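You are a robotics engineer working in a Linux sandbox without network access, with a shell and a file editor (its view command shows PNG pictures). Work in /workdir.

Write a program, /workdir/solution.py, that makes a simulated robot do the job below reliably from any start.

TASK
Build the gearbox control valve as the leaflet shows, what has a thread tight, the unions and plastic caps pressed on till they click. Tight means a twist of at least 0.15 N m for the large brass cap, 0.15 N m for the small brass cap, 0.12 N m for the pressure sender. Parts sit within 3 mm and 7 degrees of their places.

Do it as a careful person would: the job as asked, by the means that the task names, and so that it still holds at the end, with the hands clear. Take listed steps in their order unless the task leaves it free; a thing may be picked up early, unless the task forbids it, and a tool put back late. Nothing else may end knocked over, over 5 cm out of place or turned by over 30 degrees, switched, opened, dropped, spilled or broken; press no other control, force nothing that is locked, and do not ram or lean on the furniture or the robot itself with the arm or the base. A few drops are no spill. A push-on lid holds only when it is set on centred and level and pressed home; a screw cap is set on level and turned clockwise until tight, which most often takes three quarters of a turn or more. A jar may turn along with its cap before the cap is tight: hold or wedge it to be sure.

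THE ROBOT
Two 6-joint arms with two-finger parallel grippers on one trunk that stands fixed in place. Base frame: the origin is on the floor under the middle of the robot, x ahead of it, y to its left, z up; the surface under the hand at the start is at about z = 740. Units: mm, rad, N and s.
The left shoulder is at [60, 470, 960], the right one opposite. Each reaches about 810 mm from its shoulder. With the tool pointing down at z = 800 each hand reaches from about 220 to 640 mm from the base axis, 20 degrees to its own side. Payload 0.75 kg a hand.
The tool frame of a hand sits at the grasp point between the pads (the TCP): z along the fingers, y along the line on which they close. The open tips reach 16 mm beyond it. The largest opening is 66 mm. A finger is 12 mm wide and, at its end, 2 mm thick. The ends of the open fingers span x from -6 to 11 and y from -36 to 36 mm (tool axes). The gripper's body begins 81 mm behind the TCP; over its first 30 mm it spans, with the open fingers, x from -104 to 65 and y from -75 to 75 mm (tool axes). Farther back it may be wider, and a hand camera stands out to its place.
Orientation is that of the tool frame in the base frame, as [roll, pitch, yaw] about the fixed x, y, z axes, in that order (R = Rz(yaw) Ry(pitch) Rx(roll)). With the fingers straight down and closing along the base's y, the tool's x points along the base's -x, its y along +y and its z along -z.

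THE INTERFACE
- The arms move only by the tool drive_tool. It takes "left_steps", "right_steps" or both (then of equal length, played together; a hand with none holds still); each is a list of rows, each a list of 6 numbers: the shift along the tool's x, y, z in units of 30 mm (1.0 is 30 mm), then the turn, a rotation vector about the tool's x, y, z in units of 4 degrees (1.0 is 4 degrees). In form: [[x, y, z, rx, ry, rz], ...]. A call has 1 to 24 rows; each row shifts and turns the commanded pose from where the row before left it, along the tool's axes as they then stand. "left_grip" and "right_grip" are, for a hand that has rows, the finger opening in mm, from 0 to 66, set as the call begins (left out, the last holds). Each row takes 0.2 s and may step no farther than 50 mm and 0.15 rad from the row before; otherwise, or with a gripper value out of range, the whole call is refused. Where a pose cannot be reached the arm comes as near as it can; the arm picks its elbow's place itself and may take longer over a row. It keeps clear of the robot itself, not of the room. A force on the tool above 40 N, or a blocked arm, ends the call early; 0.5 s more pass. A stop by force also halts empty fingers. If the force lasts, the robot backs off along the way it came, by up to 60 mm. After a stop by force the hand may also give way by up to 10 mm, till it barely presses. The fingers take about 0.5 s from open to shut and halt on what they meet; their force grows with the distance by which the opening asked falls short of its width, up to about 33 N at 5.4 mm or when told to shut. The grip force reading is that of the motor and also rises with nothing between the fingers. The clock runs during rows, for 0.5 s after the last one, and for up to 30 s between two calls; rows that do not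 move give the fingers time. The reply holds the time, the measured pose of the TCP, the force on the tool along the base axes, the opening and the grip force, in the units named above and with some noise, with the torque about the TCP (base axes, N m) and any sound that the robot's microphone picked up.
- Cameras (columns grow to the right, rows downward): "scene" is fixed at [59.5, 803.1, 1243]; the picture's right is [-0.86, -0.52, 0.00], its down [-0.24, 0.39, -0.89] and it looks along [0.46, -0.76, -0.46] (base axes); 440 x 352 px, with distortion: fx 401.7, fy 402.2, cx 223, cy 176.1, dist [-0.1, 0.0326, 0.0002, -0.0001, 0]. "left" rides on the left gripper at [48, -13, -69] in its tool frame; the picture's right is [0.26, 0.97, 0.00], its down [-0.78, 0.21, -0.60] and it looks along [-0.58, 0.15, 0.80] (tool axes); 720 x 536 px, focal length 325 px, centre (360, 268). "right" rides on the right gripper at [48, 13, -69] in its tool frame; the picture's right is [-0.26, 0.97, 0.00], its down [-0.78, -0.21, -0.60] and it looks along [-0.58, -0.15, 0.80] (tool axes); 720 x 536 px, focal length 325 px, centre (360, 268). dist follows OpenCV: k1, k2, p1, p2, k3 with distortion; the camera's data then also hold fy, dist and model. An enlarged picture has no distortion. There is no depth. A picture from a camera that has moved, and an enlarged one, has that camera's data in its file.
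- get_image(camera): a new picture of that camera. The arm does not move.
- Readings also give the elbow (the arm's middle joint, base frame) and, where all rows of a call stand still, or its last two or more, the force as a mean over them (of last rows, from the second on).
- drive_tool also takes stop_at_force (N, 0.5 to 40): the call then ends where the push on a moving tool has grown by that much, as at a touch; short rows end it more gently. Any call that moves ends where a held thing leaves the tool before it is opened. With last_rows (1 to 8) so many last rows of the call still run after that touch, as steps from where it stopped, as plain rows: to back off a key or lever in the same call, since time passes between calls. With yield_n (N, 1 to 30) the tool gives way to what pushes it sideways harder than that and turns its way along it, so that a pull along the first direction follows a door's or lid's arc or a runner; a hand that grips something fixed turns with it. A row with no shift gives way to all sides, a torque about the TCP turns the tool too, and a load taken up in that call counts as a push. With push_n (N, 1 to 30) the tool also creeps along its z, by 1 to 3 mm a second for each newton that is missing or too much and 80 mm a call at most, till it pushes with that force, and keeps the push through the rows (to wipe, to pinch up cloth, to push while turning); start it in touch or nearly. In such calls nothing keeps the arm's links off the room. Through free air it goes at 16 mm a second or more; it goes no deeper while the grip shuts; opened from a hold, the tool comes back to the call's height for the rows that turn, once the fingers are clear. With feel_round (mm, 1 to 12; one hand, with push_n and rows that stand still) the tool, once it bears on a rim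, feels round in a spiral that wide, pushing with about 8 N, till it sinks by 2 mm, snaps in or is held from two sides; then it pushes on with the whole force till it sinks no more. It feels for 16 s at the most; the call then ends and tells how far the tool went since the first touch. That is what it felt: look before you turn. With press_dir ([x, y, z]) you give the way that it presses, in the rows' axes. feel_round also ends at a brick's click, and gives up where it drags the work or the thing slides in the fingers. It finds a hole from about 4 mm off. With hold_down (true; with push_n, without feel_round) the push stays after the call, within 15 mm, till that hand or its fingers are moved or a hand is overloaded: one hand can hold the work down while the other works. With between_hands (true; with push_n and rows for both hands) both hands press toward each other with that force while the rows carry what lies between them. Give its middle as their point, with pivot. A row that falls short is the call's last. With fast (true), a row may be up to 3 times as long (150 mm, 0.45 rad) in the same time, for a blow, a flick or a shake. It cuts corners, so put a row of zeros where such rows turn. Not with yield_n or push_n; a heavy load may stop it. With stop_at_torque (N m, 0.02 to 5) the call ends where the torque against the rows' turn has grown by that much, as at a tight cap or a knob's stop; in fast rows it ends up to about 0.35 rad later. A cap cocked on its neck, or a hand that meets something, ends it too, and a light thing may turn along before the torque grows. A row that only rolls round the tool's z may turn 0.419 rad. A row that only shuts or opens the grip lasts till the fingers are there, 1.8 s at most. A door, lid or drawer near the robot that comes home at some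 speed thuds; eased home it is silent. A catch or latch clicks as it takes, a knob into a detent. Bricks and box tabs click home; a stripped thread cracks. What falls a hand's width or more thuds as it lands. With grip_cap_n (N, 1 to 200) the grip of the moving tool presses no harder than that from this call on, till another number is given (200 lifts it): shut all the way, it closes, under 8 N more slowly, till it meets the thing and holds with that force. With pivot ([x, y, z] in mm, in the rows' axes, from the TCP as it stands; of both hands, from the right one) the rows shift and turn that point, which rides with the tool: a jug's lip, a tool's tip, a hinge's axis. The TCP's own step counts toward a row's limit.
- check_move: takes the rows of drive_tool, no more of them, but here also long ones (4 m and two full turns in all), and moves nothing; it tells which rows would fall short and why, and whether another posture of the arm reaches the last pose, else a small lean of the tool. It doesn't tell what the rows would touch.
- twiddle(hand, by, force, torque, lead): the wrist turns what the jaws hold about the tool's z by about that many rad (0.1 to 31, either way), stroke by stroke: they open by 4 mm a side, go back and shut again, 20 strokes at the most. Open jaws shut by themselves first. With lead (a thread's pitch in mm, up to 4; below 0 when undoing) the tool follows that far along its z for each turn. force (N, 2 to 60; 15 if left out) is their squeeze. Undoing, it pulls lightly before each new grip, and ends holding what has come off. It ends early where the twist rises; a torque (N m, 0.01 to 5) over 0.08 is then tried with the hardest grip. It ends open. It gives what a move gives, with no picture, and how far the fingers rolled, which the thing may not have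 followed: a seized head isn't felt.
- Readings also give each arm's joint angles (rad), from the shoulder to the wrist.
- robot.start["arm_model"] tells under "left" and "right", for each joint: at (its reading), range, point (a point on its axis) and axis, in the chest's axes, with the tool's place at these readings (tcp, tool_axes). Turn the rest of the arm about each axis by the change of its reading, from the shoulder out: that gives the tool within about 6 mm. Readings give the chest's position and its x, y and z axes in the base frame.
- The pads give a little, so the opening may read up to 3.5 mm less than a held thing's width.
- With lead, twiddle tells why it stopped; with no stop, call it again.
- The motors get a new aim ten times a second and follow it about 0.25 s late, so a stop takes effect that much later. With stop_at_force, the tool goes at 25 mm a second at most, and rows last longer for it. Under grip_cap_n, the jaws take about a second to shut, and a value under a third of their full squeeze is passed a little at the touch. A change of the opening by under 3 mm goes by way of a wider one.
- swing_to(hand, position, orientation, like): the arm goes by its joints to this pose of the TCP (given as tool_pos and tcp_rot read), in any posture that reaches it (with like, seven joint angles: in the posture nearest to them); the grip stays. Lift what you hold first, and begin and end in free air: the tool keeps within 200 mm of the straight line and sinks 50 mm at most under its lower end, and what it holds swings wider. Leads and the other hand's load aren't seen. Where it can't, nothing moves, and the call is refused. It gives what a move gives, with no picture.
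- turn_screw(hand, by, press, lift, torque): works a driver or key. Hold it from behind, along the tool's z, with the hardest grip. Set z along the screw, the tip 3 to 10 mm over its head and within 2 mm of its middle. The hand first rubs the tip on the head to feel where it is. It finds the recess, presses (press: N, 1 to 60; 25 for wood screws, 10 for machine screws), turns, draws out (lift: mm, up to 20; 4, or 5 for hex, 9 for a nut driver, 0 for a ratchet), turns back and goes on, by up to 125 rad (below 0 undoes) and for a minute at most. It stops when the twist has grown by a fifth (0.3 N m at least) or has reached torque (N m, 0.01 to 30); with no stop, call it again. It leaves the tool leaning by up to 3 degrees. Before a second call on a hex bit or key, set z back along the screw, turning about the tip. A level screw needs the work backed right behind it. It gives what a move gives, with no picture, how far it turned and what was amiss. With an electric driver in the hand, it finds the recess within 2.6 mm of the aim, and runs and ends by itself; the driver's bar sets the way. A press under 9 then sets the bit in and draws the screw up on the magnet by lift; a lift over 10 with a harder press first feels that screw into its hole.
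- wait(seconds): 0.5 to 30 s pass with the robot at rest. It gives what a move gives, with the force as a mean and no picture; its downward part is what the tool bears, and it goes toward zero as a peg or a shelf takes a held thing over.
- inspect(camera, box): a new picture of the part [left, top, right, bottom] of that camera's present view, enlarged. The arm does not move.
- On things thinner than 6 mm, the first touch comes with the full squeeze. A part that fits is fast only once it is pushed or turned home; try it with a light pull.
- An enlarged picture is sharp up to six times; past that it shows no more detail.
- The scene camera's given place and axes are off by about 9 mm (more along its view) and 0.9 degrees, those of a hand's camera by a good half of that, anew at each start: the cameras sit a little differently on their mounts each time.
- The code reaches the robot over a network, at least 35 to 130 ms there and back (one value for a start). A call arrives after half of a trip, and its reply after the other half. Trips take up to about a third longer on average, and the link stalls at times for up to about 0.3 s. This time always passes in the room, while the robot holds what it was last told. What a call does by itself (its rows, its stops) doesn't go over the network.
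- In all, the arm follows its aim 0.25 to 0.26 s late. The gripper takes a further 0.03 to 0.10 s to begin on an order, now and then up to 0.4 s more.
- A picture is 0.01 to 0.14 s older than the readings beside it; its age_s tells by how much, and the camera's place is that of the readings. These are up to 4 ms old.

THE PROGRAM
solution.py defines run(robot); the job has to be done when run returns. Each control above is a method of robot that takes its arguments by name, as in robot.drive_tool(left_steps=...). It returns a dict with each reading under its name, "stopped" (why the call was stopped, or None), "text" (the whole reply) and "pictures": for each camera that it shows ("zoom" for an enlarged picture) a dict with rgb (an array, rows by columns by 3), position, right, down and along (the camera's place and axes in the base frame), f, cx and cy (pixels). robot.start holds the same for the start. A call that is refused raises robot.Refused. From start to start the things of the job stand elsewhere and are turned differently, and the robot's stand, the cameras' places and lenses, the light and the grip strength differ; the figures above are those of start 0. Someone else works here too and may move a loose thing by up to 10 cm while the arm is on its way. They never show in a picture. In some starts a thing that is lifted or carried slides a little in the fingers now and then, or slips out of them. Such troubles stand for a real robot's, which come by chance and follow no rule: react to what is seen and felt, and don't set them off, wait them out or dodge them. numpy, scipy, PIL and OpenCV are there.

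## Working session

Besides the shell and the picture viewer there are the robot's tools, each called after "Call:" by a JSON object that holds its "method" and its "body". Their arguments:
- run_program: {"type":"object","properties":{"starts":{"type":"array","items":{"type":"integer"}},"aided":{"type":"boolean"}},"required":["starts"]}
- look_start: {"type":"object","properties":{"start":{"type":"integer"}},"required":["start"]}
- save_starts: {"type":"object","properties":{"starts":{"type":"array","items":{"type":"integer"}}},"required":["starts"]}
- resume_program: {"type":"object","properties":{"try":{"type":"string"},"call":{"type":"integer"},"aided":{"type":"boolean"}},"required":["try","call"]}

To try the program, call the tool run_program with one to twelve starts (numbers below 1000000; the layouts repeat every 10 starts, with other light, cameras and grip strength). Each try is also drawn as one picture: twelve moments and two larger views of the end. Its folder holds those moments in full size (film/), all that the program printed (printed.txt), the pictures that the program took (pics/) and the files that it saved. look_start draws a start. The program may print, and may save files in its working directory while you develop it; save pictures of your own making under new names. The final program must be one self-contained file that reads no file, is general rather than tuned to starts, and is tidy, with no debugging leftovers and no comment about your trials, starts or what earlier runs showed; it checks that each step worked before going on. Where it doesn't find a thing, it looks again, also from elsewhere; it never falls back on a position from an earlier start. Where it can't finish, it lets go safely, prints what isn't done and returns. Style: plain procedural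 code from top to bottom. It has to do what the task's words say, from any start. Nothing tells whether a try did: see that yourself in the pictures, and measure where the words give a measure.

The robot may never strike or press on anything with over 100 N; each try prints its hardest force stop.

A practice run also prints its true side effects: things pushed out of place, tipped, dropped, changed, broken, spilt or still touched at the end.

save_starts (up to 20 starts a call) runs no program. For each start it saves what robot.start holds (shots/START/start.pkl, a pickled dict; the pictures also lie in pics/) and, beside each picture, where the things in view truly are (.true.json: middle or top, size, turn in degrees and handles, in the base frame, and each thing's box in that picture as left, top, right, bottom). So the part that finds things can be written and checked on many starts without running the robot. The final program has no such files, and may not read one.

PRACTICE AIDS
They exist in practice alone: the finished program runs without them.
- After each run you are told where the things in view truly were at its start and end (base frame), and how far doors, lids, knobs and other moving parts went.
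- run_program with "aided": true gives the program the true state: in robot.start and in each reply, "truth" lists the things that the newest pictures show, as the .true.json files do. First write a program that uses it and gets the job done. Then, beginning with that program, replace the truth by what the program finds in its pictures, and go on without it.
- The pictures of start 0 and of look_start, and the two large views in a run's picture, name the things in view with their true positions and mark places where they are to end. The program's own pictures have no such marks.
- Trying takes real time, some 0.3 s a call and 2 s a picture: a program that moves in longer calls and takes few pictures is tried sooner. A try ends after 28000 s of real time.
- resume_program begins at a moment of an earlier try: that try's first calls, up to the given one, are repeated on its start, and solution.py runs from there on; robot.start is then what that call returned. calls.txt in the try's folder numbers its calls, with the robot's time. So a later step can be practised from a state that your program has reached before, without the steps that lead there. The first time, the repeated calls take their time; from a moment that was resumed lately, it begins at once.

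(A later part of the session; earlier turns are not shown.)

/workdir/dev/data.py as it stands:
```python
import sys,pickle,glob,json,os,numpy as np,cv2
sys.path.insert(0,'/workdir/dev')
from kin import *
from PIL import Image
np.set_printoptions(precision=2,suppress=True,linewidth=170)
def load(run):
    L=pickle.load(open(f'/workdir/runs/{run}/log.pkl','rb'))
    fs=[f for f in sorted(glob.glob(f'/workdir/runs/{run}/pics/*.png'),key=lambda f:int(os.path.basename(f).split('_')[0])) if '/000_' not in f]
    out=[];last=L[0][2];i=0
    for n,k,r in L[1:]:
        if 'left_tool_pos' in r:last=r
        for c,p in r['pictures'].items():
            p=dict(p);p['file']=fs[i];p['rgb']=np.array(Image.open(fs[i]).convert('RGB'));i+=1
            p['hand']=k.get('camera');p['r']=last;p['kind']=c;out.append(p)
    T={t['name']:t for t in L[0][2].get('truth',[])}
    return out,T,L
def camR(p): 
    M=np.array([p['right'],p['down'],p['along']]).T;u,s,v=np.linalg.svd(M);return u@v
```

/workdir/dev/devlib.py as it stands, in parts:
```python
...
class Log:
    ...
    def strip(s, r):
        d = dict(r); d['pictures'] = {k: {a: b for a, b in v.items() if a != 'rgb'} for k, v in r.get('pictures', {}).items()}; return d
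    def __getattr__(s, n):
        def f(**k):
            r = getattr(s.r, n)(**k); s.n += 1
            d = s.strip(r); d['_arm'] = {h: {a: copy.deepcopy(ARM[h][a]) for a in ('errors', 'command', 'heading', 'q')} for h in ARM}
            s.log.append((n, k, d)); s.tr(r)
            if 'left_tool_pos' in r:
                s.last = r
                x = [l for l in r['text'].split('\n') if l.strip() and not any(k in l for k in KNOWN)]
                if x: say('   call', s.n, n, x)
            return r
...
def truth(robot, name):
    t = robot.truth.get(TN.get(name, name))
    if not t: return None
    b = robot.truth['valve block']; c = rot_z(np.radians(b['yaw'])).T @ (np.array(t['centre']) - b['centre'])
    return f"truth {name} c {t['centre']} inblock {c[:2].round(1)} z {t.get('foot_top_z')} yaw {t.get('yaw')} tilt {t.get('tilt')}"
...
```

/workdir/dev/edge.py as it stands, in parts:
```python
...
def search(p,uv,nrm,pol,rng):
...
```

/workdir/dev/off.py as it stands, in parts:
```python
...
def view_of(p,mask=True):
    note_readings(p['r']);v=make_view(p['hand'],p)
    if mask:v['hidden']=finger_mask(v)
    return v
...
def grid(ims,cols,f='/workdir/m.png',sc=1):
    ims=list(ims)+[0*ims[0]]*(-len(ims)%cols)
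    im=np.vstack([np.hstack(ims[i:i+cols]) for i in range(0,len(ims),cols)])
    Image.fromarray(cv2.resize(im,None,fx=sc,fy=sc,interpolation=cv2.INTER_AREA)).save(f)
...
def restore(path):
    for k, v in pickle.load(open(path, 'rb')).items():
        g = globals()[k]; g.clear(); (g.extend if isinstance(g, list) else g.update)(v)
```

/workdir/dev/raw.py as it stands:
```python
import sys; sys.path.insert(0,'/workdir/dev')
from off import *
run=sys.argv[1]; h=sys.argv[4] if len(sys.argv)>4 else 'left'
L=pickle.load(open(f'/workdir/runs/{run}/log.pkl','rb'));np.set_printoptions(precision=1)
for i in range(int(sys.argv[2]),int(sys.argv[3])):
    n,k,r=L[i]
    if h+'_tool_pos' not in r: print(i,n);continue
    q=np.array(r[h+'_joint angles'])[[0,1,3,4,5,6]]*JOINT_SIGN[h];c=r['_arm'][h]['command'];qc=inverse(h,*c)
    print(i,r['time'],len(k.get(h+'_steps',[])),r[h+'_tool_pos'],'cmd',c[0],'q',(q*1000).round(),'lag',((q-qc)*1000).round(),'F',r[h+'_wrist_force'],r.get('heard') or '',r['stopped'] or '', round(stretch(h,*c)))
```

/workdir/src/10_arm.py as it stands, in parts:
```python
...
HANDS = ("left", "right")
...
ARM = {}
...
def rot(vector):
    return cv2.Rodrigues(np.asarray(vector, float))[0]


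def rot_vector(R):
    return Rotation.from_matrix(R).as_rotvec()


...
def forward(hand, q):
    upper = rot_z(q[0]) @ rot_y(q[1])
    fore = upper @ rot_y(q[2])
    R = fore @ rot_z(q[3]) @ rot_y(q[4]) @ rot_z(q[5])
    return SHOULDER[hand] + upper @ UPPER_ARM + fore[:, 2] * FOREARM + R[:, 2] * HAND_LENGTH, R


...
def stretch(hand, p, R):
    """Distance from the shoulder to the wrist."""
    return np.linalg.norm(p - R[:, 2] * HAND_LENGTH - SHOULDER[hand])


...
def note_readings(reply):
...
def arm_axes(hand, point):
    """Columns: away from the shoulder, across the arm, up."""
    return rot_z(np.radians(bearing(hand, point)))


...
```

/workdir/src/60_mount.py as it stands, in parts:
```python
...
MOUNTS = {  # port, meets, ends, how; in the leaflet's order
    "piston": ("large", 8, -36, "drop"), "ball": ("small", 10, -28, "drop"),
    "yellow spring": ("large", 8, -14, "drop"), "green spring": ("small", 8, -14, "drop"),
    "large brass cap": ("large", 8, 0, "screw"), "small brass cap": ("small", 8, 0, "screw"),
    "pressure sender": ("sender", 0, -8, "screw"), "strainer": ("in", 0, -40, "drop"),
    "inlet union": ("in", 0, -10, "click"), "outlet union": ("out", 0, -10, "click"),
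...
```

```bash
cd /workdir && cat > dev/sec.sh <<'EOF'
#!/bin/bash
# sec.sh run "part" [file] [maxlines]
awk -v p="== $2" 'index($0,"==")==1{on=(index($0,p)==1)} on' /workdir/runs/$1/${3:-dev.txt} | sed -E 's/truth [a-z ]* c /T /; s/; the commanded pose is now the measured one//; s/ +/ /g; s/\.0([],])/\1/g' | grep -v CHECKPOINT | cut -c1-${W:-170} | head -${4:-30}
EOF
chmod +x dev/sec.sh; dev/sec.sh 022_start21 "outlet union" dev.txt 16; echo; dev/sec.sh 022_start24 "large brass" dev.txt 22; echo;  dev/sec.sh 022_start28 "outlet union" dev.txt 22
```

```text
== outlet union 867 1321.0 cpu 66 wall 2339
 right plan [330. -40. 740.] 8 36 58
 seen [ 0.27 -0.26 -0.2 0.09 -0.03 3.6 ] 0.82 T [511, -148, 765] inblock [245.9 112.6] z [748, 782] yaw -102.0 tilt 0
 seen twice [ 0.21 -0.24 0.75 0.04 -0.04 1.6 ] 0.86
 shut t 1336.9 p [-0.25 -0.11 0.66] [-0. 0.09 0.1 ] F [-0.61, -0.23, 4.23] T [-0.03, 0.04, 0] w 8.6 20.7 
 call 882 drive_tool ['stopped in row 10 (right hand): the held thing left the tool']
TROUBLE the right arm was stopped: stopped in row 10 (right hand): the held thing left the tool T [487, -131, 775] inblock [242.2 83.5] z [758, 792] yaw -97.0 tilt 0 [0, 
 now T [487, -131, 775] inblock [242.2 83.5] z [758, 792] yaw -97.0 tilt 0
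== outlet union 893 1358.3 cpu 69 wall 2391
 right plan [330. -40. 740.] 8 38 58
 seen [ 0.66 1.85 0.19 -0.02 -0.02 -0. ] 0.67 T [487, -131, 775] inblock [242.2 83.5] z [758, 792] yaw -97.0 tilt 0
 seen twice [ 0.88 -1.38 3.16 -0.02 0.01 -0.03] 0.53
 shut t 1370.7 p [1.25 1.29 1.09] [-0.19 0.19 0.02] F [-1.86, -1.02, 3.94] T [-0.13, 0.2, -0.02] w 18.2 21.1 
TROUBLE the fingers did not close well on the outlet union T [488, -132, 775] inblock [242.6 84.8] z [758, 792] yaw -97.0 tilt 0 [0, 24.4]
 now T [488, -132, 775] inblock [242.6 84.8] z [758, 792] yaw -97.0 tilt 0
 done T [488, -132, 775] inblock [242.6 84.8] z [758, 792] yaw -97.0 tilt 0

== large brass cap 175 267.3 cpu 43 wall 527
 right plan [330. -40. 740.] 30 32 28
 seen [ 0.02 0. 0.77 0.02 0.35 -0.03] 0.7 T [598, -81, 770] inblock [182.2 45.8] z [758, 783] yaw -88.0 tilt 0
 seen twice [ 0.02 -0.22 0.27 -0.06 0.05 0.24] 0.7
 shut t 284.9 p [-0.22 0.16 -1.14] [ 0.33 0.12 -0.23] F [-5.36, -4.39, 2.77] T [0.05, -0.24, 0.01] w 32.1 26.9 
 in hand [ 0.18 -0.89 -0.75 -0.44 0.15 1.84] 0.45 89 slid [-0.11 -0.36 -2.96 -4.03 -1.19 2.16] 0.64 132
 carried T [325, -45, 769] inblock [ 165.4 -229. ] z [757, 782] yaw -92.0 tilt 1
 stood [ 0.79 -0.88 0.85] [-3.2 -6. 10.5]
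 left plan 0 18 -90 -32 30
 seen [-0.29 -1.33 0.99 -0.24 -0.14 -1.05] 0.64 T [326, -43, 752] inblock [ 163.3 -228.2] z [740, 765] yaw -92.0 tilt 0
 seen twice [-0.51 -0.31 0.79 -0.14 -0.15 -1.76] 0.66
 shut t 319.5 p [ 0.06 -0.58 0.31] [ 0.06 -0.18 -0.12] F [-2.01, 3.92, 4.77] T [-0.15, -0.1, 0.04] w 31.6 26.7 
 call 214 drive_tool ['stopped in row 8 (left hand): the held thing left the tool']
TROUBLE the left arm was stopped: stopped in row 8 (left hand): the held thing left the tool T [318, -43, 752] inblock [ 163.9 -236.1] z [740, 765] yaw -85.0 tilt 0 [0, 4
 now T [318, -43, 752] inblock [ 163.9 -236.1] z [740, 765] yaw -85.0 tilt 0
== large brass cap 225 338.2 cpu 47 wall 631
 left plan 0 18 -85 -32 30
 seen [-2.23 3.45 1.29 -0.18 -0.33 0.53] 0.69 T [318, -43, 752] inblock [ 163.9 -236.1] z [740, 765] yaw -85.0 tilt 0
 seen twice [-0.15 0.01 0.33 -0.16 -0.11 -0.9 ] 0.67
 shut t 350.1 p [-0.3 -0.23 0.69] [-0.03 0.12 -0.13] F [-3.49, 4.4, 4.05] T [-0.09, -0.16, 0.06] w 31.7 26.5 
 in hand [ 0.1 -0.08 0.18 0.04 -0.17 -1.18] 0.71 144 slid [ 0.13 -0.07 0.19 0.08 -0.23 -1.2 ] 0.72 146
 carried T [595, 122, 840] inblock [-20. 28.7] z [827, 853] yaw -32.0 tilt 1 stretch 586

== outlet union 1037 1451.1 cpu 83 wall 2566
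 right plan [330. -40. 740.] 8 34 58
 seen [ 0.42 -0.51 -0.2 0.15 -0.12 3.64] 0.84 T [523, -159, 765] inblock [254.6 -5.2] z [748, 782] yaw -91.0 tilt 0
 seen twice [ 0. 0.02 0.08 0.04 -0.09 2.64] 0.85
 shut t 1467.9 p [-0.06 -0.37 -1.75] [-0.07 0.07 0.23] F [-3.67, -1.73, 2.5] T [0.02, -0.17, -0.03] w 8.7 20.3 
 in hand [-0.06 0.69 -0.5 0.54 0.24 0. ] 0.82 81 slid [-0.06 0.82 -0.99 0.11 -0.03 0.01] 0.8 82
 carried T [331, -39, 777] inblock [ 177.2 -217.9] z [760, 794] yaw -77.0 tilt 1
 stood [1.07 2.82 0.04] [-1.9 -2.1 6.8]
 left plan 0 24 -62 -41 0
 seen [ 3.31 -0.48 0.17 -0.02 -0.06 0.11] 0.72 T [331, -36, 757] inblock [ 174.2 -218.5] z [740, 774] yaw -77.0 tilt 0
 seen twice [-0.46 -0.04 0.69 0. -0.07 0.03] 0.72
 shut t 1504.1 p [ 1.05 -2.23 0.69] [-0.27 -0.3 0.25] F [-1.47, 3.08, 2.79] T [0.07, 0.03, 0.01] w 8.9 19.5 
 call 1081 drive_tool ['stopped in row 8 (left hand): the held thing left the tool']
TROUBLE the left arm was stopped: stopped in row 8 (left hand): the held thing left the tool T [302, -33, 750] inblock [ 177.3 -247.5] z [739, 761] yaw -89.0 tilt 90 [0.2
 now T [302, -33, 750] inblock [ 177.3 -247.5] z [739, 761] yaw -89.0 tilt 90
 done T [302, -33, 750] inblock [ 177.3 -247.5] z [739, 761] yaw -89.0 tilt 90
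```

```bash
cd /workdir && for x in "21 large" "22 pressure" "23 pressure" "27 small" "29 pressure"; do set -- $x; echo "--- $x"; awk -v p="== $2" 'index($0,"==")==1{on=(index($0,p)==1)} on' runs/022_start$1/trace.txt | grep -v -E "lower|lift|sink|MOVED|poor" | sed -E 's/truth [a-z ]* c /T /; s/; the commanded pose is now the measured one//; s/ +/ /g; s/\.0([],])/\1/g' | awk '/TROUBLE/{exit} /in hand|carried|seen|plan|shut|stood/{next} {print}' | cut -c1-140 | (if [ $1 = 29 ]; then head -12; else tail -7; fi); done
```

```text
--- 21 large
 stroke 1110 Tz 0.13 at start [6.52 2.68 3.98] end [ 6.59 -3.35 3.58] 31.7 [-23.2 13.6 3.3]
 stroke 1170 Tz 0.11 at start [6.81 3.03 3.98] end [ 7.58 -3.78 4.79] 31.6 [-25.5 14.4 3.5]
 stroke 1230 Tz 0.12 at start [5.49 2.52 3.79] end [ 5.92 -3.01 4.19] 32.0 [-27.7 15.8 4. ]
 stroke 1290 Tz 0.12 at start [8.06 1.22 3.78] end [ 8.43 -4.45 3.32] 31.7 [-26.1 15.4 3.4]
 stroke 1350 Tz 0.05 at start [7.06 3.11 3.2 ] end [ 8.85 -0.09 3.73] 31.5 [ 3.1 -3.6 0.4]
 stroke 1410 Tz -0.01 at start [8.43 2.25 3.9 ] end [8.94 4.75 5.06] 31.5 [-15.9 10.1 -11.3]
 call 289 drive_tool ['stopped in row 1 (left hand): the held thing left the tool']
--- 22 pressure
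 stroke 1290 Tz 0.04 at start [ 2.7 -1.52 2.19] end [ 2.18 -1.4 1.83] 18.1 [-13.5 11.1 0.4]
 stroke 1350 Tz 0.14 at start [ 3.04 -1.67 2.86] end [ 3.68 -0.1 2.96] 18.4 [ 9.5 -9.7 -0.1]
 stroke 1410 Tz 0.08 at start [ 3.63 -2.03 2.76] end [2.46 1.23 3.18] 18.3 [-5.6 5.4 -3.1]
 stroke 1470 Tz 0.12 at start [ 3.93 -1.94 2.85] end [2.85 1.57 3.08] 18.3 [ 6.7 -7. 0.8]
 stroke 1530 Tz 0.09 at start [ 3.86 -2.36 2.13] end [2.77 1.39 2.25] 18.4 [ 8.6 -8.5 -0.2]
 stroke 1590 Tz 0.1 at start [ 3.7 -2.46 2.28] end [2.88 1.56 2.36] 18.3 [ 7.5 -9.1 -3.4]
 call 605 drive_tool ['stopped in row 1 (left hand): the held thing left the tool']
--- 23 pressure
 stroke 1170 Tz 0.07 at start [ 3.3 -0.77 3.08] end [ 3.03 -2.76 3.23] 18.6 [-12.3 10.1 -0.1]
 stroke 1230 Tz 0.05 at start [ 2.6 -1.57 2.94] end [ 2.53 -2.74 2.36] 18.2 [-11.1 8.6 -0.6]
 stroke 1290 Tz 0.03 at start [ 2.73 -0.52 2.65] end [ 3.16 -2.7 2.79] 18.4 [-10.9 9.6 0.5]
 stroke 1350 Tz 0.05 at start [3. 0.25 3.17] end [ 3.42 -1.75 3.25] 18.4 [ 7.2 -8.8 -0.5]
 stroke 1410 Tz 0.09 at start [ 3.53 -1. 4.1 ] end [ 3.13 -0.31 3.83] 18.5 [ 11.6 -13.6 -2.9]
 stroke 1470 Tz 0.13 at start [ 2.84 -0.15 2.93] end [ 2.96 -1.24 2.74] 18.3 [-0.2 -2.1 -9.9]
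 call 792 drive_tool ['stopped in row 4 (left hand): the held thing left the tool']
--- 27 small
 sunk [0.52 0.82 1.84] way 4 [-0.3 0.07]
 enter 1 from [-0.21 1.02 11.33] to [0.52 0.82 1.84] 4
 call 391 drive_tool ['stopped in row 2 (left hand): the force on the tool passed its limit at 40 N (the readings are from after the stop)']
 sunk [-0.85 -0.09 -1.93] way 4 [ 0.2 -0.11]
 sunk [-0.9 0.08 -1.86] way 4 [-0.03 0.04]
 enter 2 from [ 0.56 -0.55 11.09] to [ 0.5 0.08 -1.86] 4
 call 401 drive_tool ['stopped in row 4 (left hand): the force on the tool passed its limit at 40 N (the readings are from after the stop)']
--- 29 pressure
== pressure sender 516 837.7 cpu 70 wall 1439
 sunk [ 0.5 -1.94 -0.33] way 4 [ 0.56 -0.18]
 enter 0 from [ 0.8 -1.77 -0.14] to [ 0.5 -1.94 -0.33] 4
 sunk [-0.69 0.16 -0.35] way 4 [ 0.14 -0.15]
 enter 1 from [-0.74 -0.52 -0.3 ] to [-0.69 0.16 -0.35] 4
 sunk [ 1.5 0.91 -1.08] way 4 [ 1. -0.93]
 sunk [ 1.65 0.8 -1.09] way 4 [ 1.3 -1.22]
 enter 2 from [ 5. 1.18 -0.17] to [ 3.05 0.8 -1.09] 4
 pull [ 0.1 -0.2 0.8] -1.0 -4.3
 stroke 18 Tz 0.05 at start [0.4 0.6 0.09] end [2.2 1.72 0.1 ] 0.2 [-10.4 6.5 1.5]
 stroke 54 Tz 0.05 at start [0.36 0.12 0.38] end [0.64 1.87 1.65] 0.1 [-10.8 6.1 1. ]
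 stroke 90 Tz 0.04 at start [ 0.42 -0.36 0.77] end [1.9 2.54 0.43] 0.0 [-11.5 7. 1.2]
```

```bash
cd /workdir && for x in "21 large" "25 large" "28 small" "28 pressure"; do set -- $x; echo "--- $x"; awk -v p="== $2" 'index($0,"==")==1{on=(index($0,p)==1)} on' runs/022_start$1/trace.txt | grep -E "stroke|pull" | sed -E 's/ +/ /g; s/\.0([],])/\1/g' | awk 'NR<4||NR%5==0' | cut -c1-140 ; done
```

```text
--- 21 large
 pull [-0.4 0. 0.3] -1.5 -17.9
 stroke 30 Tz 0.05 at start [ 1.86 -0.26 2.37] end [ 1.65 -0.55 2.04] 31.5 [-16.5 10. 0.3]
 stroke 90 Tz 0.04 at start [2.97 0.47 2.45] end [ 3. -1.38 2.34] 31.6 [-14.4 9.1 0.3]
 stroke 210 Tz 0.06 at start [3.02 0.31 2.88] end [ 2.49 -0.99 2.6 ] 31.8 [-13.6 8.5 -0.2]
 stroke 510 Tz 0.07 at start [4.08 2.49 2.55] end [ 4.6 -2.02 2.58] 31.5 [-18.8 9.9 0.1]
 stroke 810 Tz 0.01 at start [4.31 2.3 2.35] end [ 6.18 -3.38 3.17] 32.0 [-2.5 -0.1 5.3]
 stroke 1110 Tz 0.13 at start [6.52 2.68 3.98] end [ 6.59 -3.35 3.58] 31.7 [-23.2 13.6 3.3]
 stroke 1410 Tz -0.01 at start [8.43 2.25 3.9 ] end [8.94 4.75 5.06] 31.5 [-15.9 10.1 -11.3]
--- 25 large
 pull [-0. -0.1 0.3] -1.4 -7.3
 stroke 30 Tz 0.05 at start [ 1.02 -1.04 2.16] end [ 0.56 -0.36 2.23] 31.5 [-8.7 5. 0.3]
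 stroke 90 Tz 0.02 at start [-0.12 -0.09 1.38] end [0.33 0.01 1.41] 31.4 [-6.5 3.5 -0.5]
 stroke 210 Tz 0.04 at start [ 0.28 -0.93 1.81] end [-0.01 -0.12 1.68] 31.5 [-5.1 3.4 -1. ]
 stroke 510 Tz 0.04 at start [-0.51 -0.88 1.22] end [-0.39 0.22 1.14] 31.5 [-7.5 4.7 -1.5]
 stroke 810 Tz 0.02 at start [-0.49 -1.12 1.3 ] end [-0.86 0.24 1.11] 31.7 [-6.9 4.1 0.6]
 stroke 1110 Tz 0.03 at start [-0.11 -0.13 1.18] end [-0.09 0.11 1.05] 31.9 [-5.4 4.2 0.9]
 stroke 1410 Tz 0.04 at start [-0.91 -0.98 1.31] end [-1.2 -0.87 -1.02] 31.9 [ 3.6 -2.7 5.2]
--- 28 small
 pull [ 0.1 -0.1 -0.2] -2.1 -5.5
 stroke 30 Tz 0.08 at start [ 1.32 -0.72 2.35] end [ 1.33 -0.72 2.76] 24.4 [-8.9 4.9 0.7]
 stroke 90 Tz -0.02 at start [1. 0.19 2.85] end [ 1.2 -0.74 3.27] 24.7 [-8. 4. 0.4]
 stroke 210 Tz 0.08 at start [ 0.9 -0.21 2.53] end [ 0.94 -0.66 2.48] 24.7 [-7.5 3.4 -0.2]
 stroke 510 Tz 0.04 at start [ 0.25 -0.75 2.5 ] end [ 0.74 -0.4 2.51] 24.7 [-9.1 5.5 0.6]
 stroke 810 Tz 0.1 at start [ 0.35 -0.74 1.79] end [ 0.36 -0.06 2. ] 24.8 [-6.8 2.8 0.3]
 stroke 1110 Tz 0.07 at start [-0.37 -2.11 2.97] end [-0.34 0.26 3.55] 24.3 [-7.4 3.7 0.1]
 stroke 1410 Tz 0.06 at start [ 0.54 -0.64 2.94] end [ 0.33 -0.31 2.66] 24.9 [ 11.8 -13.8 -3.6]
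--- 28 pressure
 pull [ 3. -2.4 6.7] -1.1 -3.9
 pull [ 0.1 -0.2 -0.1] -1.7 -6.4
 stroke 18 Tz 0.03 at start [-0.3 -0.96 -1.25] end [ 0.33 0.95 -0.94] 19.0 [-11.6 8.6 2.1]
 stroke 90 Tz 0.05 at start [-1.11 -1.29 -1.04] end [-0.82 1.16 -0.42] 18.8 [-9.3 8. 2.3]
 stroke 270 Tz 0.03 at start [-0.66 -1.34 -1.13] end [-0.56 0.89 -0.61] 18.7 [-2.5 1.4 0.9]
 stroke 450 Tz 0.04 at start [-1.22 -2.31 -0.38] end [-0.99 1.14 -0.07] 18.7 [-7.7 6.2 0.9]
 stroke 630 Tz 0.02 at start [ 0.77 -1.78 -0.64] end [ 0.35 0.58 -0.3 ] 18.6 [-7.7 5.3 0.1]
 stroke 810 Tz 0.06 at start [-0.53 -2.45 -0.38] end [-0.32 0.82 0.18] 18.9 [-7.7 5.7 0.4]
 stroke 990 Tz 0.07 at start [-0.9 -2.1 -1.19] end [-0.54 0.85 -0.64] 18.9 [-8.7 5.6 0.6]
 stroke 1170 Tz 0.09 at start [-0.32 -0.78 -0.36] end [-0.06 0.62 -0.59] 18.7 [-9.8 6.9 1. ]
 stroke 1350 Tz 0.03 at start [ 0.15 -1.32 -0.46] end [ 0.52 -0.13 -0.18] 18.8 [-10.7 9.8 1.1]
 stroke 1530 Tz -0.04 at start [ 2.01 -1.61 1.1 ] end [ 1.63 -0.11 1.01] 18.9 [ 3.7 -5.1 -4.9]
 stroke 1710 Tz -0.1 at start [ 1.07 -1.41 1.31] end [ 0.29 -0.57 1.29] 18.7 [-4.4 5.9 -9.8]
 stroke 1890 Tz -0.16 at start [2.06 0.54 2.21] end [2.41 0.05 2.13] 18.9 [-15.1 15.7 2.9]
```

```bash
cd /workdir && python3 dev/raw.py 022_start21 262 270 | cut -c1-210; python3 - <<'EOF'
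import pickle,numpy as np
np.set_printoptions(precision=3,suppress=True,linewidth=200)
L=pickle.load(open('/workdir/runs/022_start21/log.pkl','rb'))
for i in (264,265): print(np.array(L[i][1]['left_steps'])); print({k:v for k,v in L[i][1].items() if k!='left_steps'})
print(L[265][2]['text'][-600:])
EOF
```

```text
262 454.7 11 [563.7, 125.7, 823.5] cmd [563.  127.5 821.5] q [-585. 1052.  635.  -44. 1344.  562.] lag [ -1.  40. -89.   0.  72. -13.] F [-25.5, 14.4, 3.5]   585
263 457.6 11 [564.8, 131.0, 823.9] cmd [558.4 130.6 818.8] q [-632.  993.  759.  131. 1248. -565.] lag [  9.  16. -48. -10.  25.  12.] F [-11.1, 9.3, -0.1]   578
264 460.5 11 [562.8, 127.4, 822.6] cmd [562.4 128.8 821. ] q [-581. 1042.  658.  -51. 1332.  562.] lag [  2.  39. -85.  -7.  71. -12.] F [-27.7, 15.8, 4.0]   583
265 463.5 11 [566.3, 128.5, 823.6] cmd [558.4 130.6 818.6] q [-634. 1012.  721.  129. 1269. -562.] lag [  7.  35. -86. -12.  47.  15.] F [-11.5, 8.4, 0.0]   578
266 466.4 11 [564.2, 124.8, 821.5] cmd [563.1 127.3 820.8] q [-585. 1068.  613.  -51. 1356.  567.] lag [  -0.   53. -107.   -9.   82.   -5.] F [-26.1, 15.4, 3.4]   585
267 469.2 11 [566.5, 130.6, 822.8] cmd [558.4 130.6 818.3] q [-630. 1009.  730.  129. 1264. -557.] lag [ 11.  31. -77. -12.  42.  20.] F [-12.1, 8.9, -1.3]   578
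268 471.3 7 [566.8, 127.5, 822.5] cmd [569.  127.1 843. ] q [-606. 1040.  665.   37. 1309.    7.] lag [  -0.   88. -110.   -6.   88.   -4.] F [3.1, -3.6, 0.4]   581
269 472.1 1 [566.5, 127.1, 822.4] cmd [568.7 126.7 842.9] q [-604. 1037.  670.   24. 1304.   87.] lag [  -1.   85. -104.   -7.   81.    0.] F [4.7, -4.6, 2.1]   581
[[-0.474  0.097 -0.784  0.305 -0.393 -0.184]
 [ 0.     0.     0.    -0.     0.     0.   ]
 [ 0.     0.     0.    -0.     0.     0.   ]
 [-0.013 -0.055  0.006  0.364 -0.031  1.914]
 [ 0.005 -0.021  0.006  0.294  0.012  1.853]
 [ 0.005 -0.021  0.005  0.294  0.012  1.852]
 [ 0.004 -0.021  0.005  0.293  0.012  1.85 ]
 [ 0.266 -0.054  0.706  0.34   0.527  1.861]
 [ 0.005 -0.022  0.005  0.297  0.012  1.847]
 [ 0.005 -0.022  0.004  0.297  0.012  1.846]
 [ 0.005 -0.022  0.004  0.297  0.011  1.844]]
{'left_grip': 0.0}
[[-0.031  0.004 -0.597 -0.396 -0.402  0.165]
 [ 0.     0.     0.    -0.     0.     0.   ]
 [ 0.     0.     0.    -0.     0.     0.   ]
 [-0.005 -0.005 -0.004 -0.291  0.    -1.915]
 [-0.005 -0.005 -0.005 -0.291 -0.001 -1.845]
 [-0.006 -0.005 -0.006 -0.291 -0.001 -1.847]
 [-0.006 -0.005 -0.006 -0.291 -0.    -1.849]
 [-0.121  0.002 -0.108 -0.283 -0.157 -1.861]
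 [ 0.381 -0.013  0.78  -0.419  0.657 -1.805]
 [-0.005 -0.003 -0.006 -0.296 -0.    -1.856]
 [-0.005 -0.003 -0.006 -0.296 -0.    -1.858]]
{'left_grip': 44.0}
idth: 43.9
left_grasp_force: 0.1
left_joint angles: [0.634, 1.012, 0.0, 0.721, -0.129, 1.269, 0.562]
left_elbow: [290.3, 296.8, 1070.3]
right_tool_pos: [333.4, -296.0, 906.8]
right_tcp_rot: [-3.138, 0.054, -2.715]
right_wrist_force: [-0.5, 0.2, 0.1]
right_wrist_torque: [0.02, -0.01, -0.02]
right_width: 43.7
right_grasp_force: 0.0
right_joint angles: [0.574, -0.01, 0.0, 2.122, -0.014, 0.979, 0.155]
right_elbow: [106.0, -440.2, 1261.5]
left joints allow a turn about the tool's z of: [3.491, -2.443]
chest position: [0.0, -0.1, 960.1]
chest axes: [[1.0, 0.0, 0.0], [0.0, 1.0, 0.0], [0.0, 0.0, 1.0]]
```

```bash
cd /workdir && cat > dev/an16.py <<'EOF'
import sys; sys.path.insert(0,'/workdir/dev')
from off import *
def integrate(L,a,b,mode):
    p,R=L[a][2]['_arm']['left']['command']
    # _arm is logged after the call with command already = end of that call
    for i in range(a+1,b+1):
        for row in L[i][1].get('left_steps',[]):
            row=np.array(row)
            if mode=='r2': row=row.round(2)
            if mode=='r3': row=row.round(3)
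            w=np.radians(row[3:]*4); v=row[:3]*30
            if mode=='exp': p=p+R@rot(w/2)@v
            elif mode=='after': p=p+R@rot(w)@v
            else: p=p+R@v
            R=R@(Rotation.from_euler('xyz',w).as_matrix() if mode=='euler' else rot(w))
    return p,R
for run,part in (('022_start21',0),('022_start25',0),('022_start28',1),('022_start22',2),('022_start23',2)):
    L=pickle.load(open(f'/workdir/runs/{run}/log.pkl','rb'))
    idx=[i for i,(n,k,r) in enumerate(L) if n=='drive_tool' and k.get('left_grip')==[44,37,32][part] and 7<=len(k['left_steps'])<=12 and abs(k['left_steps'][4][5])>1.3 and i>150]
    a,b=idx[0],idx[min(22,len(idx)-1)]; print(run,a,b)
    c=L[b][2]['_arm']['left']['command']; A=arm_axes('left',c[0])
    for mode in ('mine','exp','after','r2','r3','euler'):
        p,R=integrate(L,a,b,mode); print('  ',mode,A.T@(p-c[0]),np.degrees(A.T@rot_vector(R@c[1].T)))
    for i in idx[:23:4]:
        r=L[i][2]; note_readings(r); p,R=forward('left',ARM['left']['q']); c=r['_arm']['left']['command']
        print('     obs',i,A.T@(p-c[0]),np.degrees(A.T@rot_vector(R@c[1].T)), 'wrist', (stretch('left',p,R)-stretch('left',*c)).round(1))
EOF
python3 dev/an16.py 2>&1 | head -70
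```

```text
022_start21 223 267
   mine [-0.  0. -0.] [-0. -0.  0.]
   exp [-37.27  -1.36   7.44] [-0. -0.  0.]
   after [-74.01  -2.22  14.96] [-0. -0.  0.]
   r2 [20.39  7.88 10.92] [0.3  1.02 0.92]
   r3 [-0.47  0.49 -0.09] [-0.04  0.05 -0.06]
   euler [-7.11  0.02  3.32] [-0.66 25.34  0.72]
Traceback (most recent call last):
  File "/workdir/dev/an16.py", line 25, in <module>
    r=L[i][2]; note_readings(r); p,R=forward('left',ARM['left']['q']); c=r['_arm']['left']['command']
               ~~~~~~~~~~~~~^^^
  File "<string>", line 139, in note_readings
KeyError: 'left'
```

```bash
cd /workdir && sed -i "s|    idx=\[i for|    restore(f'/workdir/runs/{run}/ck_survey.pkl')\n    idx=[i for|; s/('mine','exp','after','r2','r3','euler')/('exp','r2','r3')/; s/idx\[:23:4\]/idx[:23:7]/" dev/an16.py && python3 dev/an16.py 2>&1 | head -50
```

```text
022_start21 223 267
   exp [-37.27  -1.36   7.44] [-0. -0.  0.]
   r2 [20.39  7.88 10.92] [0.3  1.02 0.92]
   r3 [-0.47  0.49 -0.09] [-0.04  0.05 -0.06]
     obs 223 [1.55 1.06 3.7 ] [-0.26 -0.17 -0.06] wrist 1.3
     obs 237 [3.32 2.19 2.74] [-0.17 -0.27 -0.08] wrist 2.5
     obs 251 [4.57 3.44 2.36] [-0.3  -0.28  0.03] wrist 3.7
     obs 265 [7.68 2.7  5.07] [-0.48 -0.2   0.09] wrist 7.3
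022_start25 226 270
   exp [-24.92   3.42   4.67] [-0. -0. -0.]
   r2 [-9.11  0.87  3.32] [ 1.18  0.67 -0.85]
   r3 [0.06 0.19 0.17] [ 0.02 -0.04 -0.05]
     obs 226 [0.6  0.26 3.98] [-0.38 -0.25 -0.12] wrist 0.1
     obs 244 [-0.46 -0.13  2.74] [-0.23 -0.41 -0.15] wrist -1.6
     obs 258 [-1.36  0.65  2.49] [-0.32 -0.38 -0.38] wrist -2.6
022_start28 500 553
   exp [-33.18  23.75   7.86] [0. 0. 0.]
   r2 [-3.13 -0.47 -1.46] [-0.15  0.55 -1.07]
   r3 [-0.46  0.4   0.24] [ 0.02 -0.02  0.01]
     obs 500 [0.81 0.79 3.22] [-0.29 -0.22 -0.39] wrist -0.4
     obs 514 [0.14 0.9  3.57] [-0.02 -0.48 -0.26] wrist -1.5
     obs 532 [ 0.14 -0.22  4.28] [-0.24 -0.27 -0.11] wrist -0.6
022_start22 486 530
   exp [-36.52  -4.29   5.47] [-0. -0.  0.]
   r2 [  2.09 -15.95   2.93] [0.14 2.33 0.31]
   r3 [-0.42 -0.86 -0.91] [-0.07 -0.04 -0.06]
     obs 486 [0.85 1.48 2.69] [-0.1  -0.29 -0.04] wrist 0.1
     obs 500 [0.04 0.92 2.25] [-0.04 -0.27 -0.3 ] wrist -0.7
     obs 514 [ 1.48 -0.08  3.73] [-0.23 -0.39 -0.45] wrist 0.4
     obs 528 [ 2.18 -0.39  3.55] [ 0.17 -0.49 -0.44] wrist 0.7
022_start23 704 748
   exp [-42.23   3.56   5.2 ] [ 0. -0.  0.]
   r2 [3.64 6.89 4.73] [1.05 0.1  0.94]
   r3 [ 0.34  0.55 -0.75] [ 0.04 -0.01  0.1 ]
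     obs 704 [ 1.26 -0.32  2.31] [-0.41 -0.31 -0.17] wrist 0.3
     obs 718 [1.4  0.61 3.1 ] [-0.19 -0.01 -0.24] wrist 1.4
     obs 732 [1.   1.33 4.43] [-0.26 -0.04 -0.37] wrist 0.9
     obs 746 [2.5  0.97 3.8 ] [-0.26  0.08 -0.17] wrist 2.9
```

```bash
cd /workdir && cat > dev/an17.py <<'EOF'
import re,sys,numpy as np
np.set_printoptions(precision=2,suppress=True,linewidth=250)
run=sys.argv[1]
import glob
for part in sys.argv[2:]:
  print(part)
  for f in sorted(glob.glob(f'/workdir/runs/{run}_start*/dev.txt')):
    txt=open(f).read()
    secs=[s for s in txt.split('\n== ') if s.startswith(part)]
    if not secs: continue
    s=secs[-1]
    c=re.findall(r'carried truth.*yaw (\S+) tilt \S+ stretch',s); d=re.findall(r'done truth.*z (\[.*\]) yaw (\S+)',s)
    m=re.search(r'(tight at \S+ loose|not tight) (\S+) \[([^\]]*)\]',s)
    w=re.findall(r'shut .* w (\S+) (\S+)',s); plan=re.findall(r'left plan (.*)',s)
    firm=np.array(m.group(3).split(),float) if m else np.zeros(1)
    print(f[-10:-8],'plan',plan[-1],'grip',w[-1][1],'yaw',c[-1],'->',d[-1][1],d[-1][0],m and m.group(1)[:13],m and m.group(2)[:5],len(firm),(firm[:len(firm)//5*5].reshape(-1,5).mean(1)*100).round().astype(int)[:24] if 'sender' in part else (firm*100).round().astype(int)[-14:])
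EOF
python3 dev/an17.py 022 "pressure sender" "large brass" "small brass"
```

```text
pressure sender
20 plan 0 14 -62 -44 30 grip 21.9 yaw -51.0 -> -50.0 [787.0, 824.0] tight at 1578 0.04 49 [14 14 12 13 16  8 13 14 12]
21 plan 0 16 -62 -44 30 grip 21.3 yaw -52.0 -> -46.0 [787.0, 824.0] not tight 0.05 142 [ 4 16  9  7 11 10  8 12  9  8 12  8  6 13  9 11 10  8  9 14  7  8 14 11]
22 plan 0 14 -62 -45 30 grip 31.1 yaw -42.0 -> -45.0 [787.0, 824.0] None None 1 []
23 plan 0 20 -62 -44 30 grip 33.1 yaw -40.0 -> -43.0 [787.0, 824.0] None None 1 []
24 plan 0 36 -82 -40 30 grip 27.0 yaw -14.0 -> -14.0 [787.0, 824.0] tight at 1546 0.09 41 [15 18  7 12 19  9 11 21]
25 plan 0 20 -62 -42 30 grip 33.2 yaw -41.0 -> -41.0 [787.0, 824.0] tight at 1546 0.06 41 [-1  8 16 13 22 14 12 20]
26 plan 0 34 -82 -38 18 grip 26.2 yaw -16.0 -> -34.0 [787.0, 824.0] not tight 0.06 145 [ 1  1 11 12 17  4 14  7 11  5  9 12  7 10  4 12  1 14  5 11 10  3 11 -1]
27 plan 0.01 40 -92 -45 18 grip 32.9 yaw -11.0 -> -16.0 [787.0, 824.0] tight at 1546 0.08 41 [16 15 19 16 19 10 21 15]
28 plan 0 40 -92 -41 18 grip 20.0 yaw -13.0 -> -11.0 [787.0, 824.0] not tight 0.05 145 [ 1  5 16 11  9  0  8  8  7 10  6  9  3  8  5  8  3 10  8  5  8  4  7  3]
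29 plan 0 36 -82 -38 18 grip 33.3 yaw -35.0 -> 73.0 [789.0, 823.0] not tight 0.04 145 [-2 -3 -2 -1 -4 -1 -5 -2 -4 -3 -2 -3 -1 -4 -2 -3 -2 -2 -2 -3 -3  0 -3 -3]
large brass
20 plan 0 8 -62 -35 30 grip 21.8 yaw -36.0 -> -37.0 [795.0, 820.0] tight at 1446 0.04 16 [-2  1 -4 -2 -2  2  5  4  9 18 20 24 25 52]
21 plan 0 10 -61 -34 30 grip 21.4 yaw -35.0 -> -30.0 [795.0, 820.0] None None 1 [0]
22 plan 0 10 -59 -36 30 grip 31.3 yaw -36.0 -> -36.0 [795.0, 820.0] tight at 1446 0.07 16 [-3 -1 -4  0 -4 -1  8  8 12 15 17 23 36 64]
23 plan 0 8 -61 -38 30 grip 33.1 yaw -38.0 -> -38.0 [795.0, 820.0] tight at 1446 0.04 16 [-2  1 -5 -2  0  6 11 13 14 17 25 23 34 55]
24 plan 0 18 -85 -32 30 grip 26.5 yaw -32.0 -> -33.0 [795.0, 820.0] tight at 1446 0.09 16 [ 1 -1  1 -1  2 -4  1  6  7 10 19 20 21 61]
25 plan 0 8 -61 -36 30 grip 32.6 yaw -37.0 -> -37.0 [795.0, 820.0] tight at 1446 0.03 16 [-1 -1  3  1  4  3  2  6 15 21 20 26 28 65]
26 plan 0 10 -61 -33 30 grip 25.7 yaw -33.0 -> -33.0 [795.0, 820.0] tight at 1446 0.02 16 [ 2  1  0  6  3  7 10 12 17 25 29 27 28 59]
27 plan 0 28 -61 -38 30 grip 33.0 yaw -38.0 -> -38.0 [795.0, 820.0] tight at 1446 0.08 16 [ 1 -3 -3  2  1  3  2 10 13 17 17 23 17 61]
28 plan 0 28 -70 -33 30 grip 20.1 yaw -34.0 -> -33.0 [795.0, 820.0] tight at 1446 0.05 16 [-6 -2  3  3  4  4  9 13 16 17 24 24 27 56]
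29 plan 0 16 -61 -32 30 grip 32.7 yaw -32.0 -> -32.0 [795.0, 820.0] tight at 1446 0.05 16 [ 0  0  0  3 -2  3  3  9 18 17 19 23 36 71]
small brass
20 plan 0 8 -62 -40 30 grip 22.1 yaw -42.0 -> -38.0 [795.0, 820.0] tight at 1442 0.04 15 [-1 -1 -1  1  2 -1  5 12 12 17 17 27 25 41]
21 plan 0 14 -62 -39 30 grip 21.1 yaw -39.0 -> -40.0 [795.0, 820.0] tight at 1450 0.04 17 [-1  0  2 -2  7 11 13 15 20 21 24 24 31 38]
22 plan 0 12 -61 -41 30 grip 31.1 yaw -40.0 -> -41.0 [795.0, 820.0] tight at 1446 0.06 16 [-1  4  0  1  3  2  2  7 12 15 24 24 30 43]
23 plan 0 10 -62 -41 30 grip 33.0 yaw -40.0 -> -40.0 [795.0, 820.0] tight at 1442 0.05 15 [-1 -1  2 -1  1  0  7  8 15 16 18 22 26 37]
24 plan 0 28 -63 -36 30 grip 26.9 yaw -36.0 -> -36.0 [795.0, 820.0] tight at 1442 0.09 15 [-4 -1  1  0  1  0  4  8 11 14 14 15 18 41]
25 plan 0 10 -60 -39 30 grip 32.6 yaw -40.0 -> -40.0 [795.0, 820.0] tight at 1442 0.04 15 [-4 -3 -2 -3  0  2  4 13 10 18 18 23 25 36]
26 plan 0 22 -62 -36 30 grip 25.5 yaw -36.0 -> -36.0 [795.0, 820.0] tight at 1446 0.06 16 [ 0 -2  2  1 -1  5  4 15 19 19 27 24 32 61]
27 plan 0 38 -3 -41 30 grip 32.8 yaw -42.0 -> -43.0 [795.0, 820.0] tight at 1446 0.1 16 [-5  1  0 -1 -3  5  8 13 16 17 19 19 19 51]
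28 plan 0 36 -121 -38 30 grip 19.7 yaw 22.0 -> 22.0 [795.0, 820.0] tight at 1450 0.07 17 [ 2  0 -1  5  5  6  8 13 17 22 20 19 31 37]
29 plan 0 26 -62 -36 30 grip 32.8 yaw -35.0 -> -36.0 [795.0, 820.0] tight at 1446 0.07 16 [-2 -1 -2  2 -6  1 10 11 14 19 22 21 24 51]
```

```bash
cd /workdir && dev/sec.sh 022_start27 "small brass" dev.txt 40 | tail -n +8 | grep -v "in hand" | cut -c1-130 | head -22; python3 dev/raw.py 022_start27 386 403 | cut -c1-200 | sed -E 's/ +/ /g; s/q \[[^]]*\]//'
```

```text
 stood [-0.07 -0.36 0.65] [-2.6 -4.5 10.4]
 left plan 0 38 -122 -41 30
 seen [ 2.27 -3.18 -0.15 -0. 0.1 -1.62] 0.63 T [319, -41, 752] inblock [ 118.7 -212.5] z [740, 765] yaw -64.0 tilt 0
 seen twice [-0.3 0.09 0.27 0. 0.07 -0.72] 0.57
 shut t 549.4 p [ 0.36 -2.18 0.73] [-0.22 0.21 -0.39] F [-4.78, 6.32, 3.04] T [0.1, 0.05, -0.08] w 24.7 33.6 
 carried T [571, 12, 841] inblock [31.2 29.6] z [828, 853] yaw 19.0 tilt 0 stretch 573
 block seen [-0.05 -0.05 0.56 -0.03 -0.04 -0.05] 1.0 58 1
 sunk [ 1.54 -0.34 1.53] way 4 [ 0.84 -0.5 ]
 enter 0 from [ 0.16 -0.79 10.84] to [ 1.54 -0.34 1.53] 4
 carried T [571, 10, 844] inblock [33.2 29.9] z [832, 857] yaw 18.0 tilt 1 stretch 571
 block seen [-0.12 -0.2 0.46 -0.07 -0.04 -0.03] 1.0 57 1
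 sunk [0.52 0.82 1.84] way 4 [-0.3 0.07]
 enter 1 from [-0.21 1.02 11.33] to [0.52 0.82 1.84] 4
 carried T [572, 11, 844] inblock [32. 30.8] z [832, 857] yaw 18.0 tilt 1 stretch 571
 block seen [-0.06 0.23 0.44 -0.05 -0.02 0.11] 1.0 57 1
 call 391 drive_tool ['stopped in row 2 (left hand): the force on the tool passed its limit at 40 N (the readings are from after t
 sunk [-0.85 -0.09 -1.93] way 4 [ 0.2 -0.11]
 sunk [-0.9 0.08 -1.86] way 4 [-0.03 0.04]
 enter 2 from [ 0.56 -0.55 11.09] to [ 0.5 0.08 -1.86] 4
 call 401 drive_tool ['stopped in row 4 (left hand): the force on the tool passed its limit at 40 N (the readings are from after t
TROUBLE the hand was stopped while screwing: stopped in row 4 (left hand): the force on the tool passed its limit at 40 N (the rea
 carried T [318, -38, 775] inblock [ 115.9 -214. ] z [760, 790] yaw -3.0 tilt 9
386 603.4 2 [560.8, 14.7, 829.9] cmd [563.7 16.5 825.7]  lag [ -4. -10. 9. -3. -1. 4.] F [-2.5, 1.9, 2.0] 560
387 604.4 2 [561.7, 15.4, 826.9] cmd [563.9 16.8 823.8]  lag [-2. -8. 6. -4. 2. 5.] F [-2.4, 2.8, 1.6] 560
388 605.4 2 [562.7, 15.1, 826.8] cmd [563.8 16.7 820.8]  lag [ -2. -12. 5. -3. -1. 4.] F [-2.3, 1.3, 1.4] 560
389 606.4 2 [560.9, 16.6, 822.6] cmd [560.2 17.7 817.8]  lag [ 1. -6. -2. -2. -1. 1.] F [-3.0, 1.0, 1.0] 559
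390 607.4 2 [561.0, 16.6, 822.2] cmd [560.8 16.9 815.5]  lag [ 1. -10. -1. -1. 11. 2.] F [-6.7, 6.1, 3.6] 559
391 608.4 2 [561.3, 16.2, 820.7] cmd [559.7 18. 811.9]  lag [ 1. -13. -2. -5. -1. 4.] F [0.2, -0.5, -6.7] stopped in row 2 (left hand): the force on the
392 609.4 2 [561.3, 16.4, 821.1] cmd [559.7 18. 810.8]  lag [ -1. -14. -5. 2. 6. 2.] F [-1.7, 2.0, 0.4] 559
393 610.4 2 [561.2, 16.4, 820.9] cmd [558.3 19.4 806.9]  lag [ 1. -19. -6. -7. -1. 8.] F [0.5, -0.5, 2.0] 559
394 611.3 2 [561.3, 16.4, 820.6] cmd [557.1 20.5 803.8]  lag [ 1. -21. -6. -7. -9. 8.] F [0.2, 0.1, 4.5] 558
395 612.3 2 [561.2, 16.5, 820.6] cmd [557.1 20.5 803.8]  lag [ 1. -21. -6. -7. -6. 9.] F [5.9, -5.3, 5.3] 558
396 613.3 2 [561.6, 16.3, 820.5] cmd [560.4 17.2 815. ]  lag [-1. -9. 1. 2. -5. -6.] F [5.1, -4.7, 4.8] 559
397 614.3 2 [561.6, 16.3, 820.6] cmd [559.3 18.2 812. ]  lag [ -1. -11. -1. 7. -6. -10.] F [5.7, -5.4, 4.3] 558
398 615.2 2 [561.6, 16.4, 820.6] cmd [557.9 19.5 808.4]  lag [ -1. -15. -2. 9. -13. -11.] F [5.1, -4.6, 5.2] 558
399 616.2 2 [561.2, 16.6, 820.7] cmd [556.2 21.1 803.8]  lag [ -1. -20. -5. 7. -15. -11.] F [10.2, -8.1, 6.4] 557
400 617.2 2 [561.2, 16.7, 820.7] cmd [556.1 21.2 803.8]  lag [ -1. -19. -6. 7. -13. -11.] F [10.6, -10.0, 4.9] 557
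401 618.5 5 [559.2, 16.9, 821.7] cmd [559.8 22.8 808.6]  lag [ -77. -114. 195. 275. -256. -523.] F [0.0, 1.1, 3.3] stopped in row 4 (left hand): the force on
402 get_image
```

```bash
cd /workdir && python3 - <<'EOF'
import pickle,numpy as np
np.set_printoptions(precision=1,suppress=True,linewidth=200)
L=pickle.load(open('/workdir/runs/022_start27/log.pkl','rb'))
for i in (391,401):
    print(np.array(L[i][1]['left_steps'])*[30,30,30,4,4,4]); 
    for j in (i-1,i): print({k[5:]:v for k,v in L[j][2].items() if k.startswith('left_') and 'elbow' not in k and 'allow' not in k}, L[j][2]['time'])
    print(L[i][2]['stopped'])
EOF
grep -c "force on the tool passed" runs/022_*/dev.txt | tr '\n' ' '
```

```text
[[ 3.4 -0.1  2.   0.   0.5  0. ]
 [ 0.   0.   0.   0.   0.   0. ]]
{'tool_pos': [561.0, 16.6, 822.2], 'tcp_rot': [3.1, 0.626, 2.358], 'wrist_force': [-6.7, 6.1, 3.6], 'wrist_torque': [0.01, -0.11, -0.02], 'width': 24.7, 'grasp_force': 32.8, 'joint angles': [0.74, 0.941, 0.0, 0.988, -0.031, 0.588, -0.01]} 607.4
{'tool_pos': [561.3, 16.2, 820.7], 'tcp_rot': [3.102, 0.63, 2.358], 'wrist_force': [0.2, -0.5, -6.7], 'wrist_torque': [-0.3, -0.28, -0.02], 'width': 24.7, 'grasp_force': 33.1, 'joint angles': [0.74, 0.942, 0.0, 0.988, -0.028, 0.581, -0.012]} 608.4
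stopped in row 2 (left hand): the force on the tool passed its limit at 40 N (the readings are from after the stop); the commanded pose is now the measured one
[[-5.4  1.6 -3.8  3.7 -0.6  4.8]
 [ 0.4 -0.1  0.2  3.9  0.   5. ]
 [ 0.4  0.3  0.1  3.8  0.   5. ]
 [ 0.6  0.8  0.   3.7  0.1  4.9]
 [ 0.8  1.1 -0.   3.6  0.2  4.8]]
{'tool_pos': [561.2, 16.7, 820.7], 'tcp_rot': [3.1, 0.633, 2.363], 'wrist_force': [10.6, -10.0, 4.9], 'wrist_torque': [0.05, -0.01, 0.01], 'width': 24.7, 'grasp_force': 32.8, 'joint angles': [0.742, 0.939, 0.0, 0.998, -0.04, 0.571, 0.003]} 617.2
{'tool_pos': [559.2, 16.9, 821.7], 'tcp_rot': [3.096, 0.623, 2.171], 'wrist_force': [0.0, 1.1, 3.3], 'wrist_torque': [0.2, 0.25, -0.03], 'width': 24.7, 'grasp_force': 33.2, 'joint angles': [0.705, 0.942, 0.0, 0.983, 0.19, 0.609, -0.374]} 618.5
stopped in row 4 (left hand): the force on the tool passed its limit at 40 N (the readings are from after the stop); the commanded pose is now the measured one
runs/022_start20/dev.txt:0 runs/022_start21/dev.txt:0 runs/022_start22/dev.txt:0 runs/022_start23/dev.txt:0 runs/022_start24/dev.txt:0 runs/022_start25/dev.txt:0 runs/022_start26/dev.txt:0 runs/022_start27/dev.txt:3 runs/022_start28/dev.txt:0 runs/022_start29/dev.txt:0 
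```

```bash
cd /workdir && cat > dev/pic.py <<'EOF'
# helpers: pictures of a run with call index, and truth
import sys; sys.path.insert(0,'/workdir/dev')
from off import *
import os
def pictures(run):
    L=pickle.load(open(f'/workdir/runs/{run}/log.pkl','rb'))
    fs=[f for f in sorted(glob.glob(f'/workdir/runs/{run}/pics/*.png'),key=lambda f:int(os.path.basename(f).split('_')[0])) if '/000_' not in f]
    out=[];last=L[0][2];i=0;T={}
    for c,(n,k,r) in enumerate(L):
        for t in r.get('truth',[]): T[t['name']]=t
        if c==0: continue
        if 'left_tool_pos' in r:last=r
        for cam,p in r['pictures'].items():
            p=dict(p);p['file']=fs[i] if i<len(fs) else None;i+=1
            p.update(hand=k.get('camera'),r=last,kind=cam,call=c,truth=dict(T));out.append(p)
    return out,L
def get(p):
    p['rgb']=np.array(Image.open(p['file']).convert('RGB'))
    return view_of(p) if p['hand'] in HANDS else p
def sections(run):
    import re
    return [(m.group(1),int(m.group(2))) for m in re.finditer(r'^== ([a-z ]+) (\d+) ',open(f'/workdir/runs/{run}/dev.txt').read(),re.M)]
def span(run,name):
    S=sections(run)+[('end',10**6)]; k=[i for i,s in enumerate(S) if s[0]==name]
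    return S[k[0]][1],S[k[-1]+1][1]
def ck_before(run,name):
    names=['survey']+list(MOUNTS); restore(f'/workdir/runs/{run}/ck_{names[names.index(name)-1].replace(" ","_")}.pkl')
EOF
cat > dev/t3.py <<'EOF'
from pic import *
ims=[]
for run in ('022_start26','022_start28'):
    P,L=pictures(run); print(len(P),len(glob.glob(f'/workdir/runs/{run}/pics/*.png')))
    ck_before(run,'pressure sender'); a,b=span(run,'pressure sender')
    Q=[p for p in P if a<p['call']<=b]
    print([(p['call'],p['kind']) for p in Q])
    l=[p for p in Q if p['kind']=='left']; s=[p for p in Q if p['kind']=='scene']
    ims.append(get(l[2])['rgb'].astype('u1')[::-1,::-1]); ims.append(cv2.resize(get(s[0])['rgb'][60:240,100:342],(720,536),interpolation=cv2.INTER_CUBIC))
grid(ims,2)
EOF
cd dev && python3 t3.py
```

```text
164 167
[(713, 'right'), (716, 'right'), (727, 'right'), (738, 'left'), (741, 'left'), (751, 'left'), (767, 'left'), (783, 'left'), (1050, 'scene'), (1051, 'left'), (1052, 'right'), (1054, 'scene')]
136 139
[(572, 'right'), (575, 'right'), (587, 'right'), (598, 'left'), (601, 'left'), (611, 'left'), (631, 'left'), (653, 'left'), (930, 'scene'), (931, 'left'), (932, 'right'), (934, 'scene')]
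```

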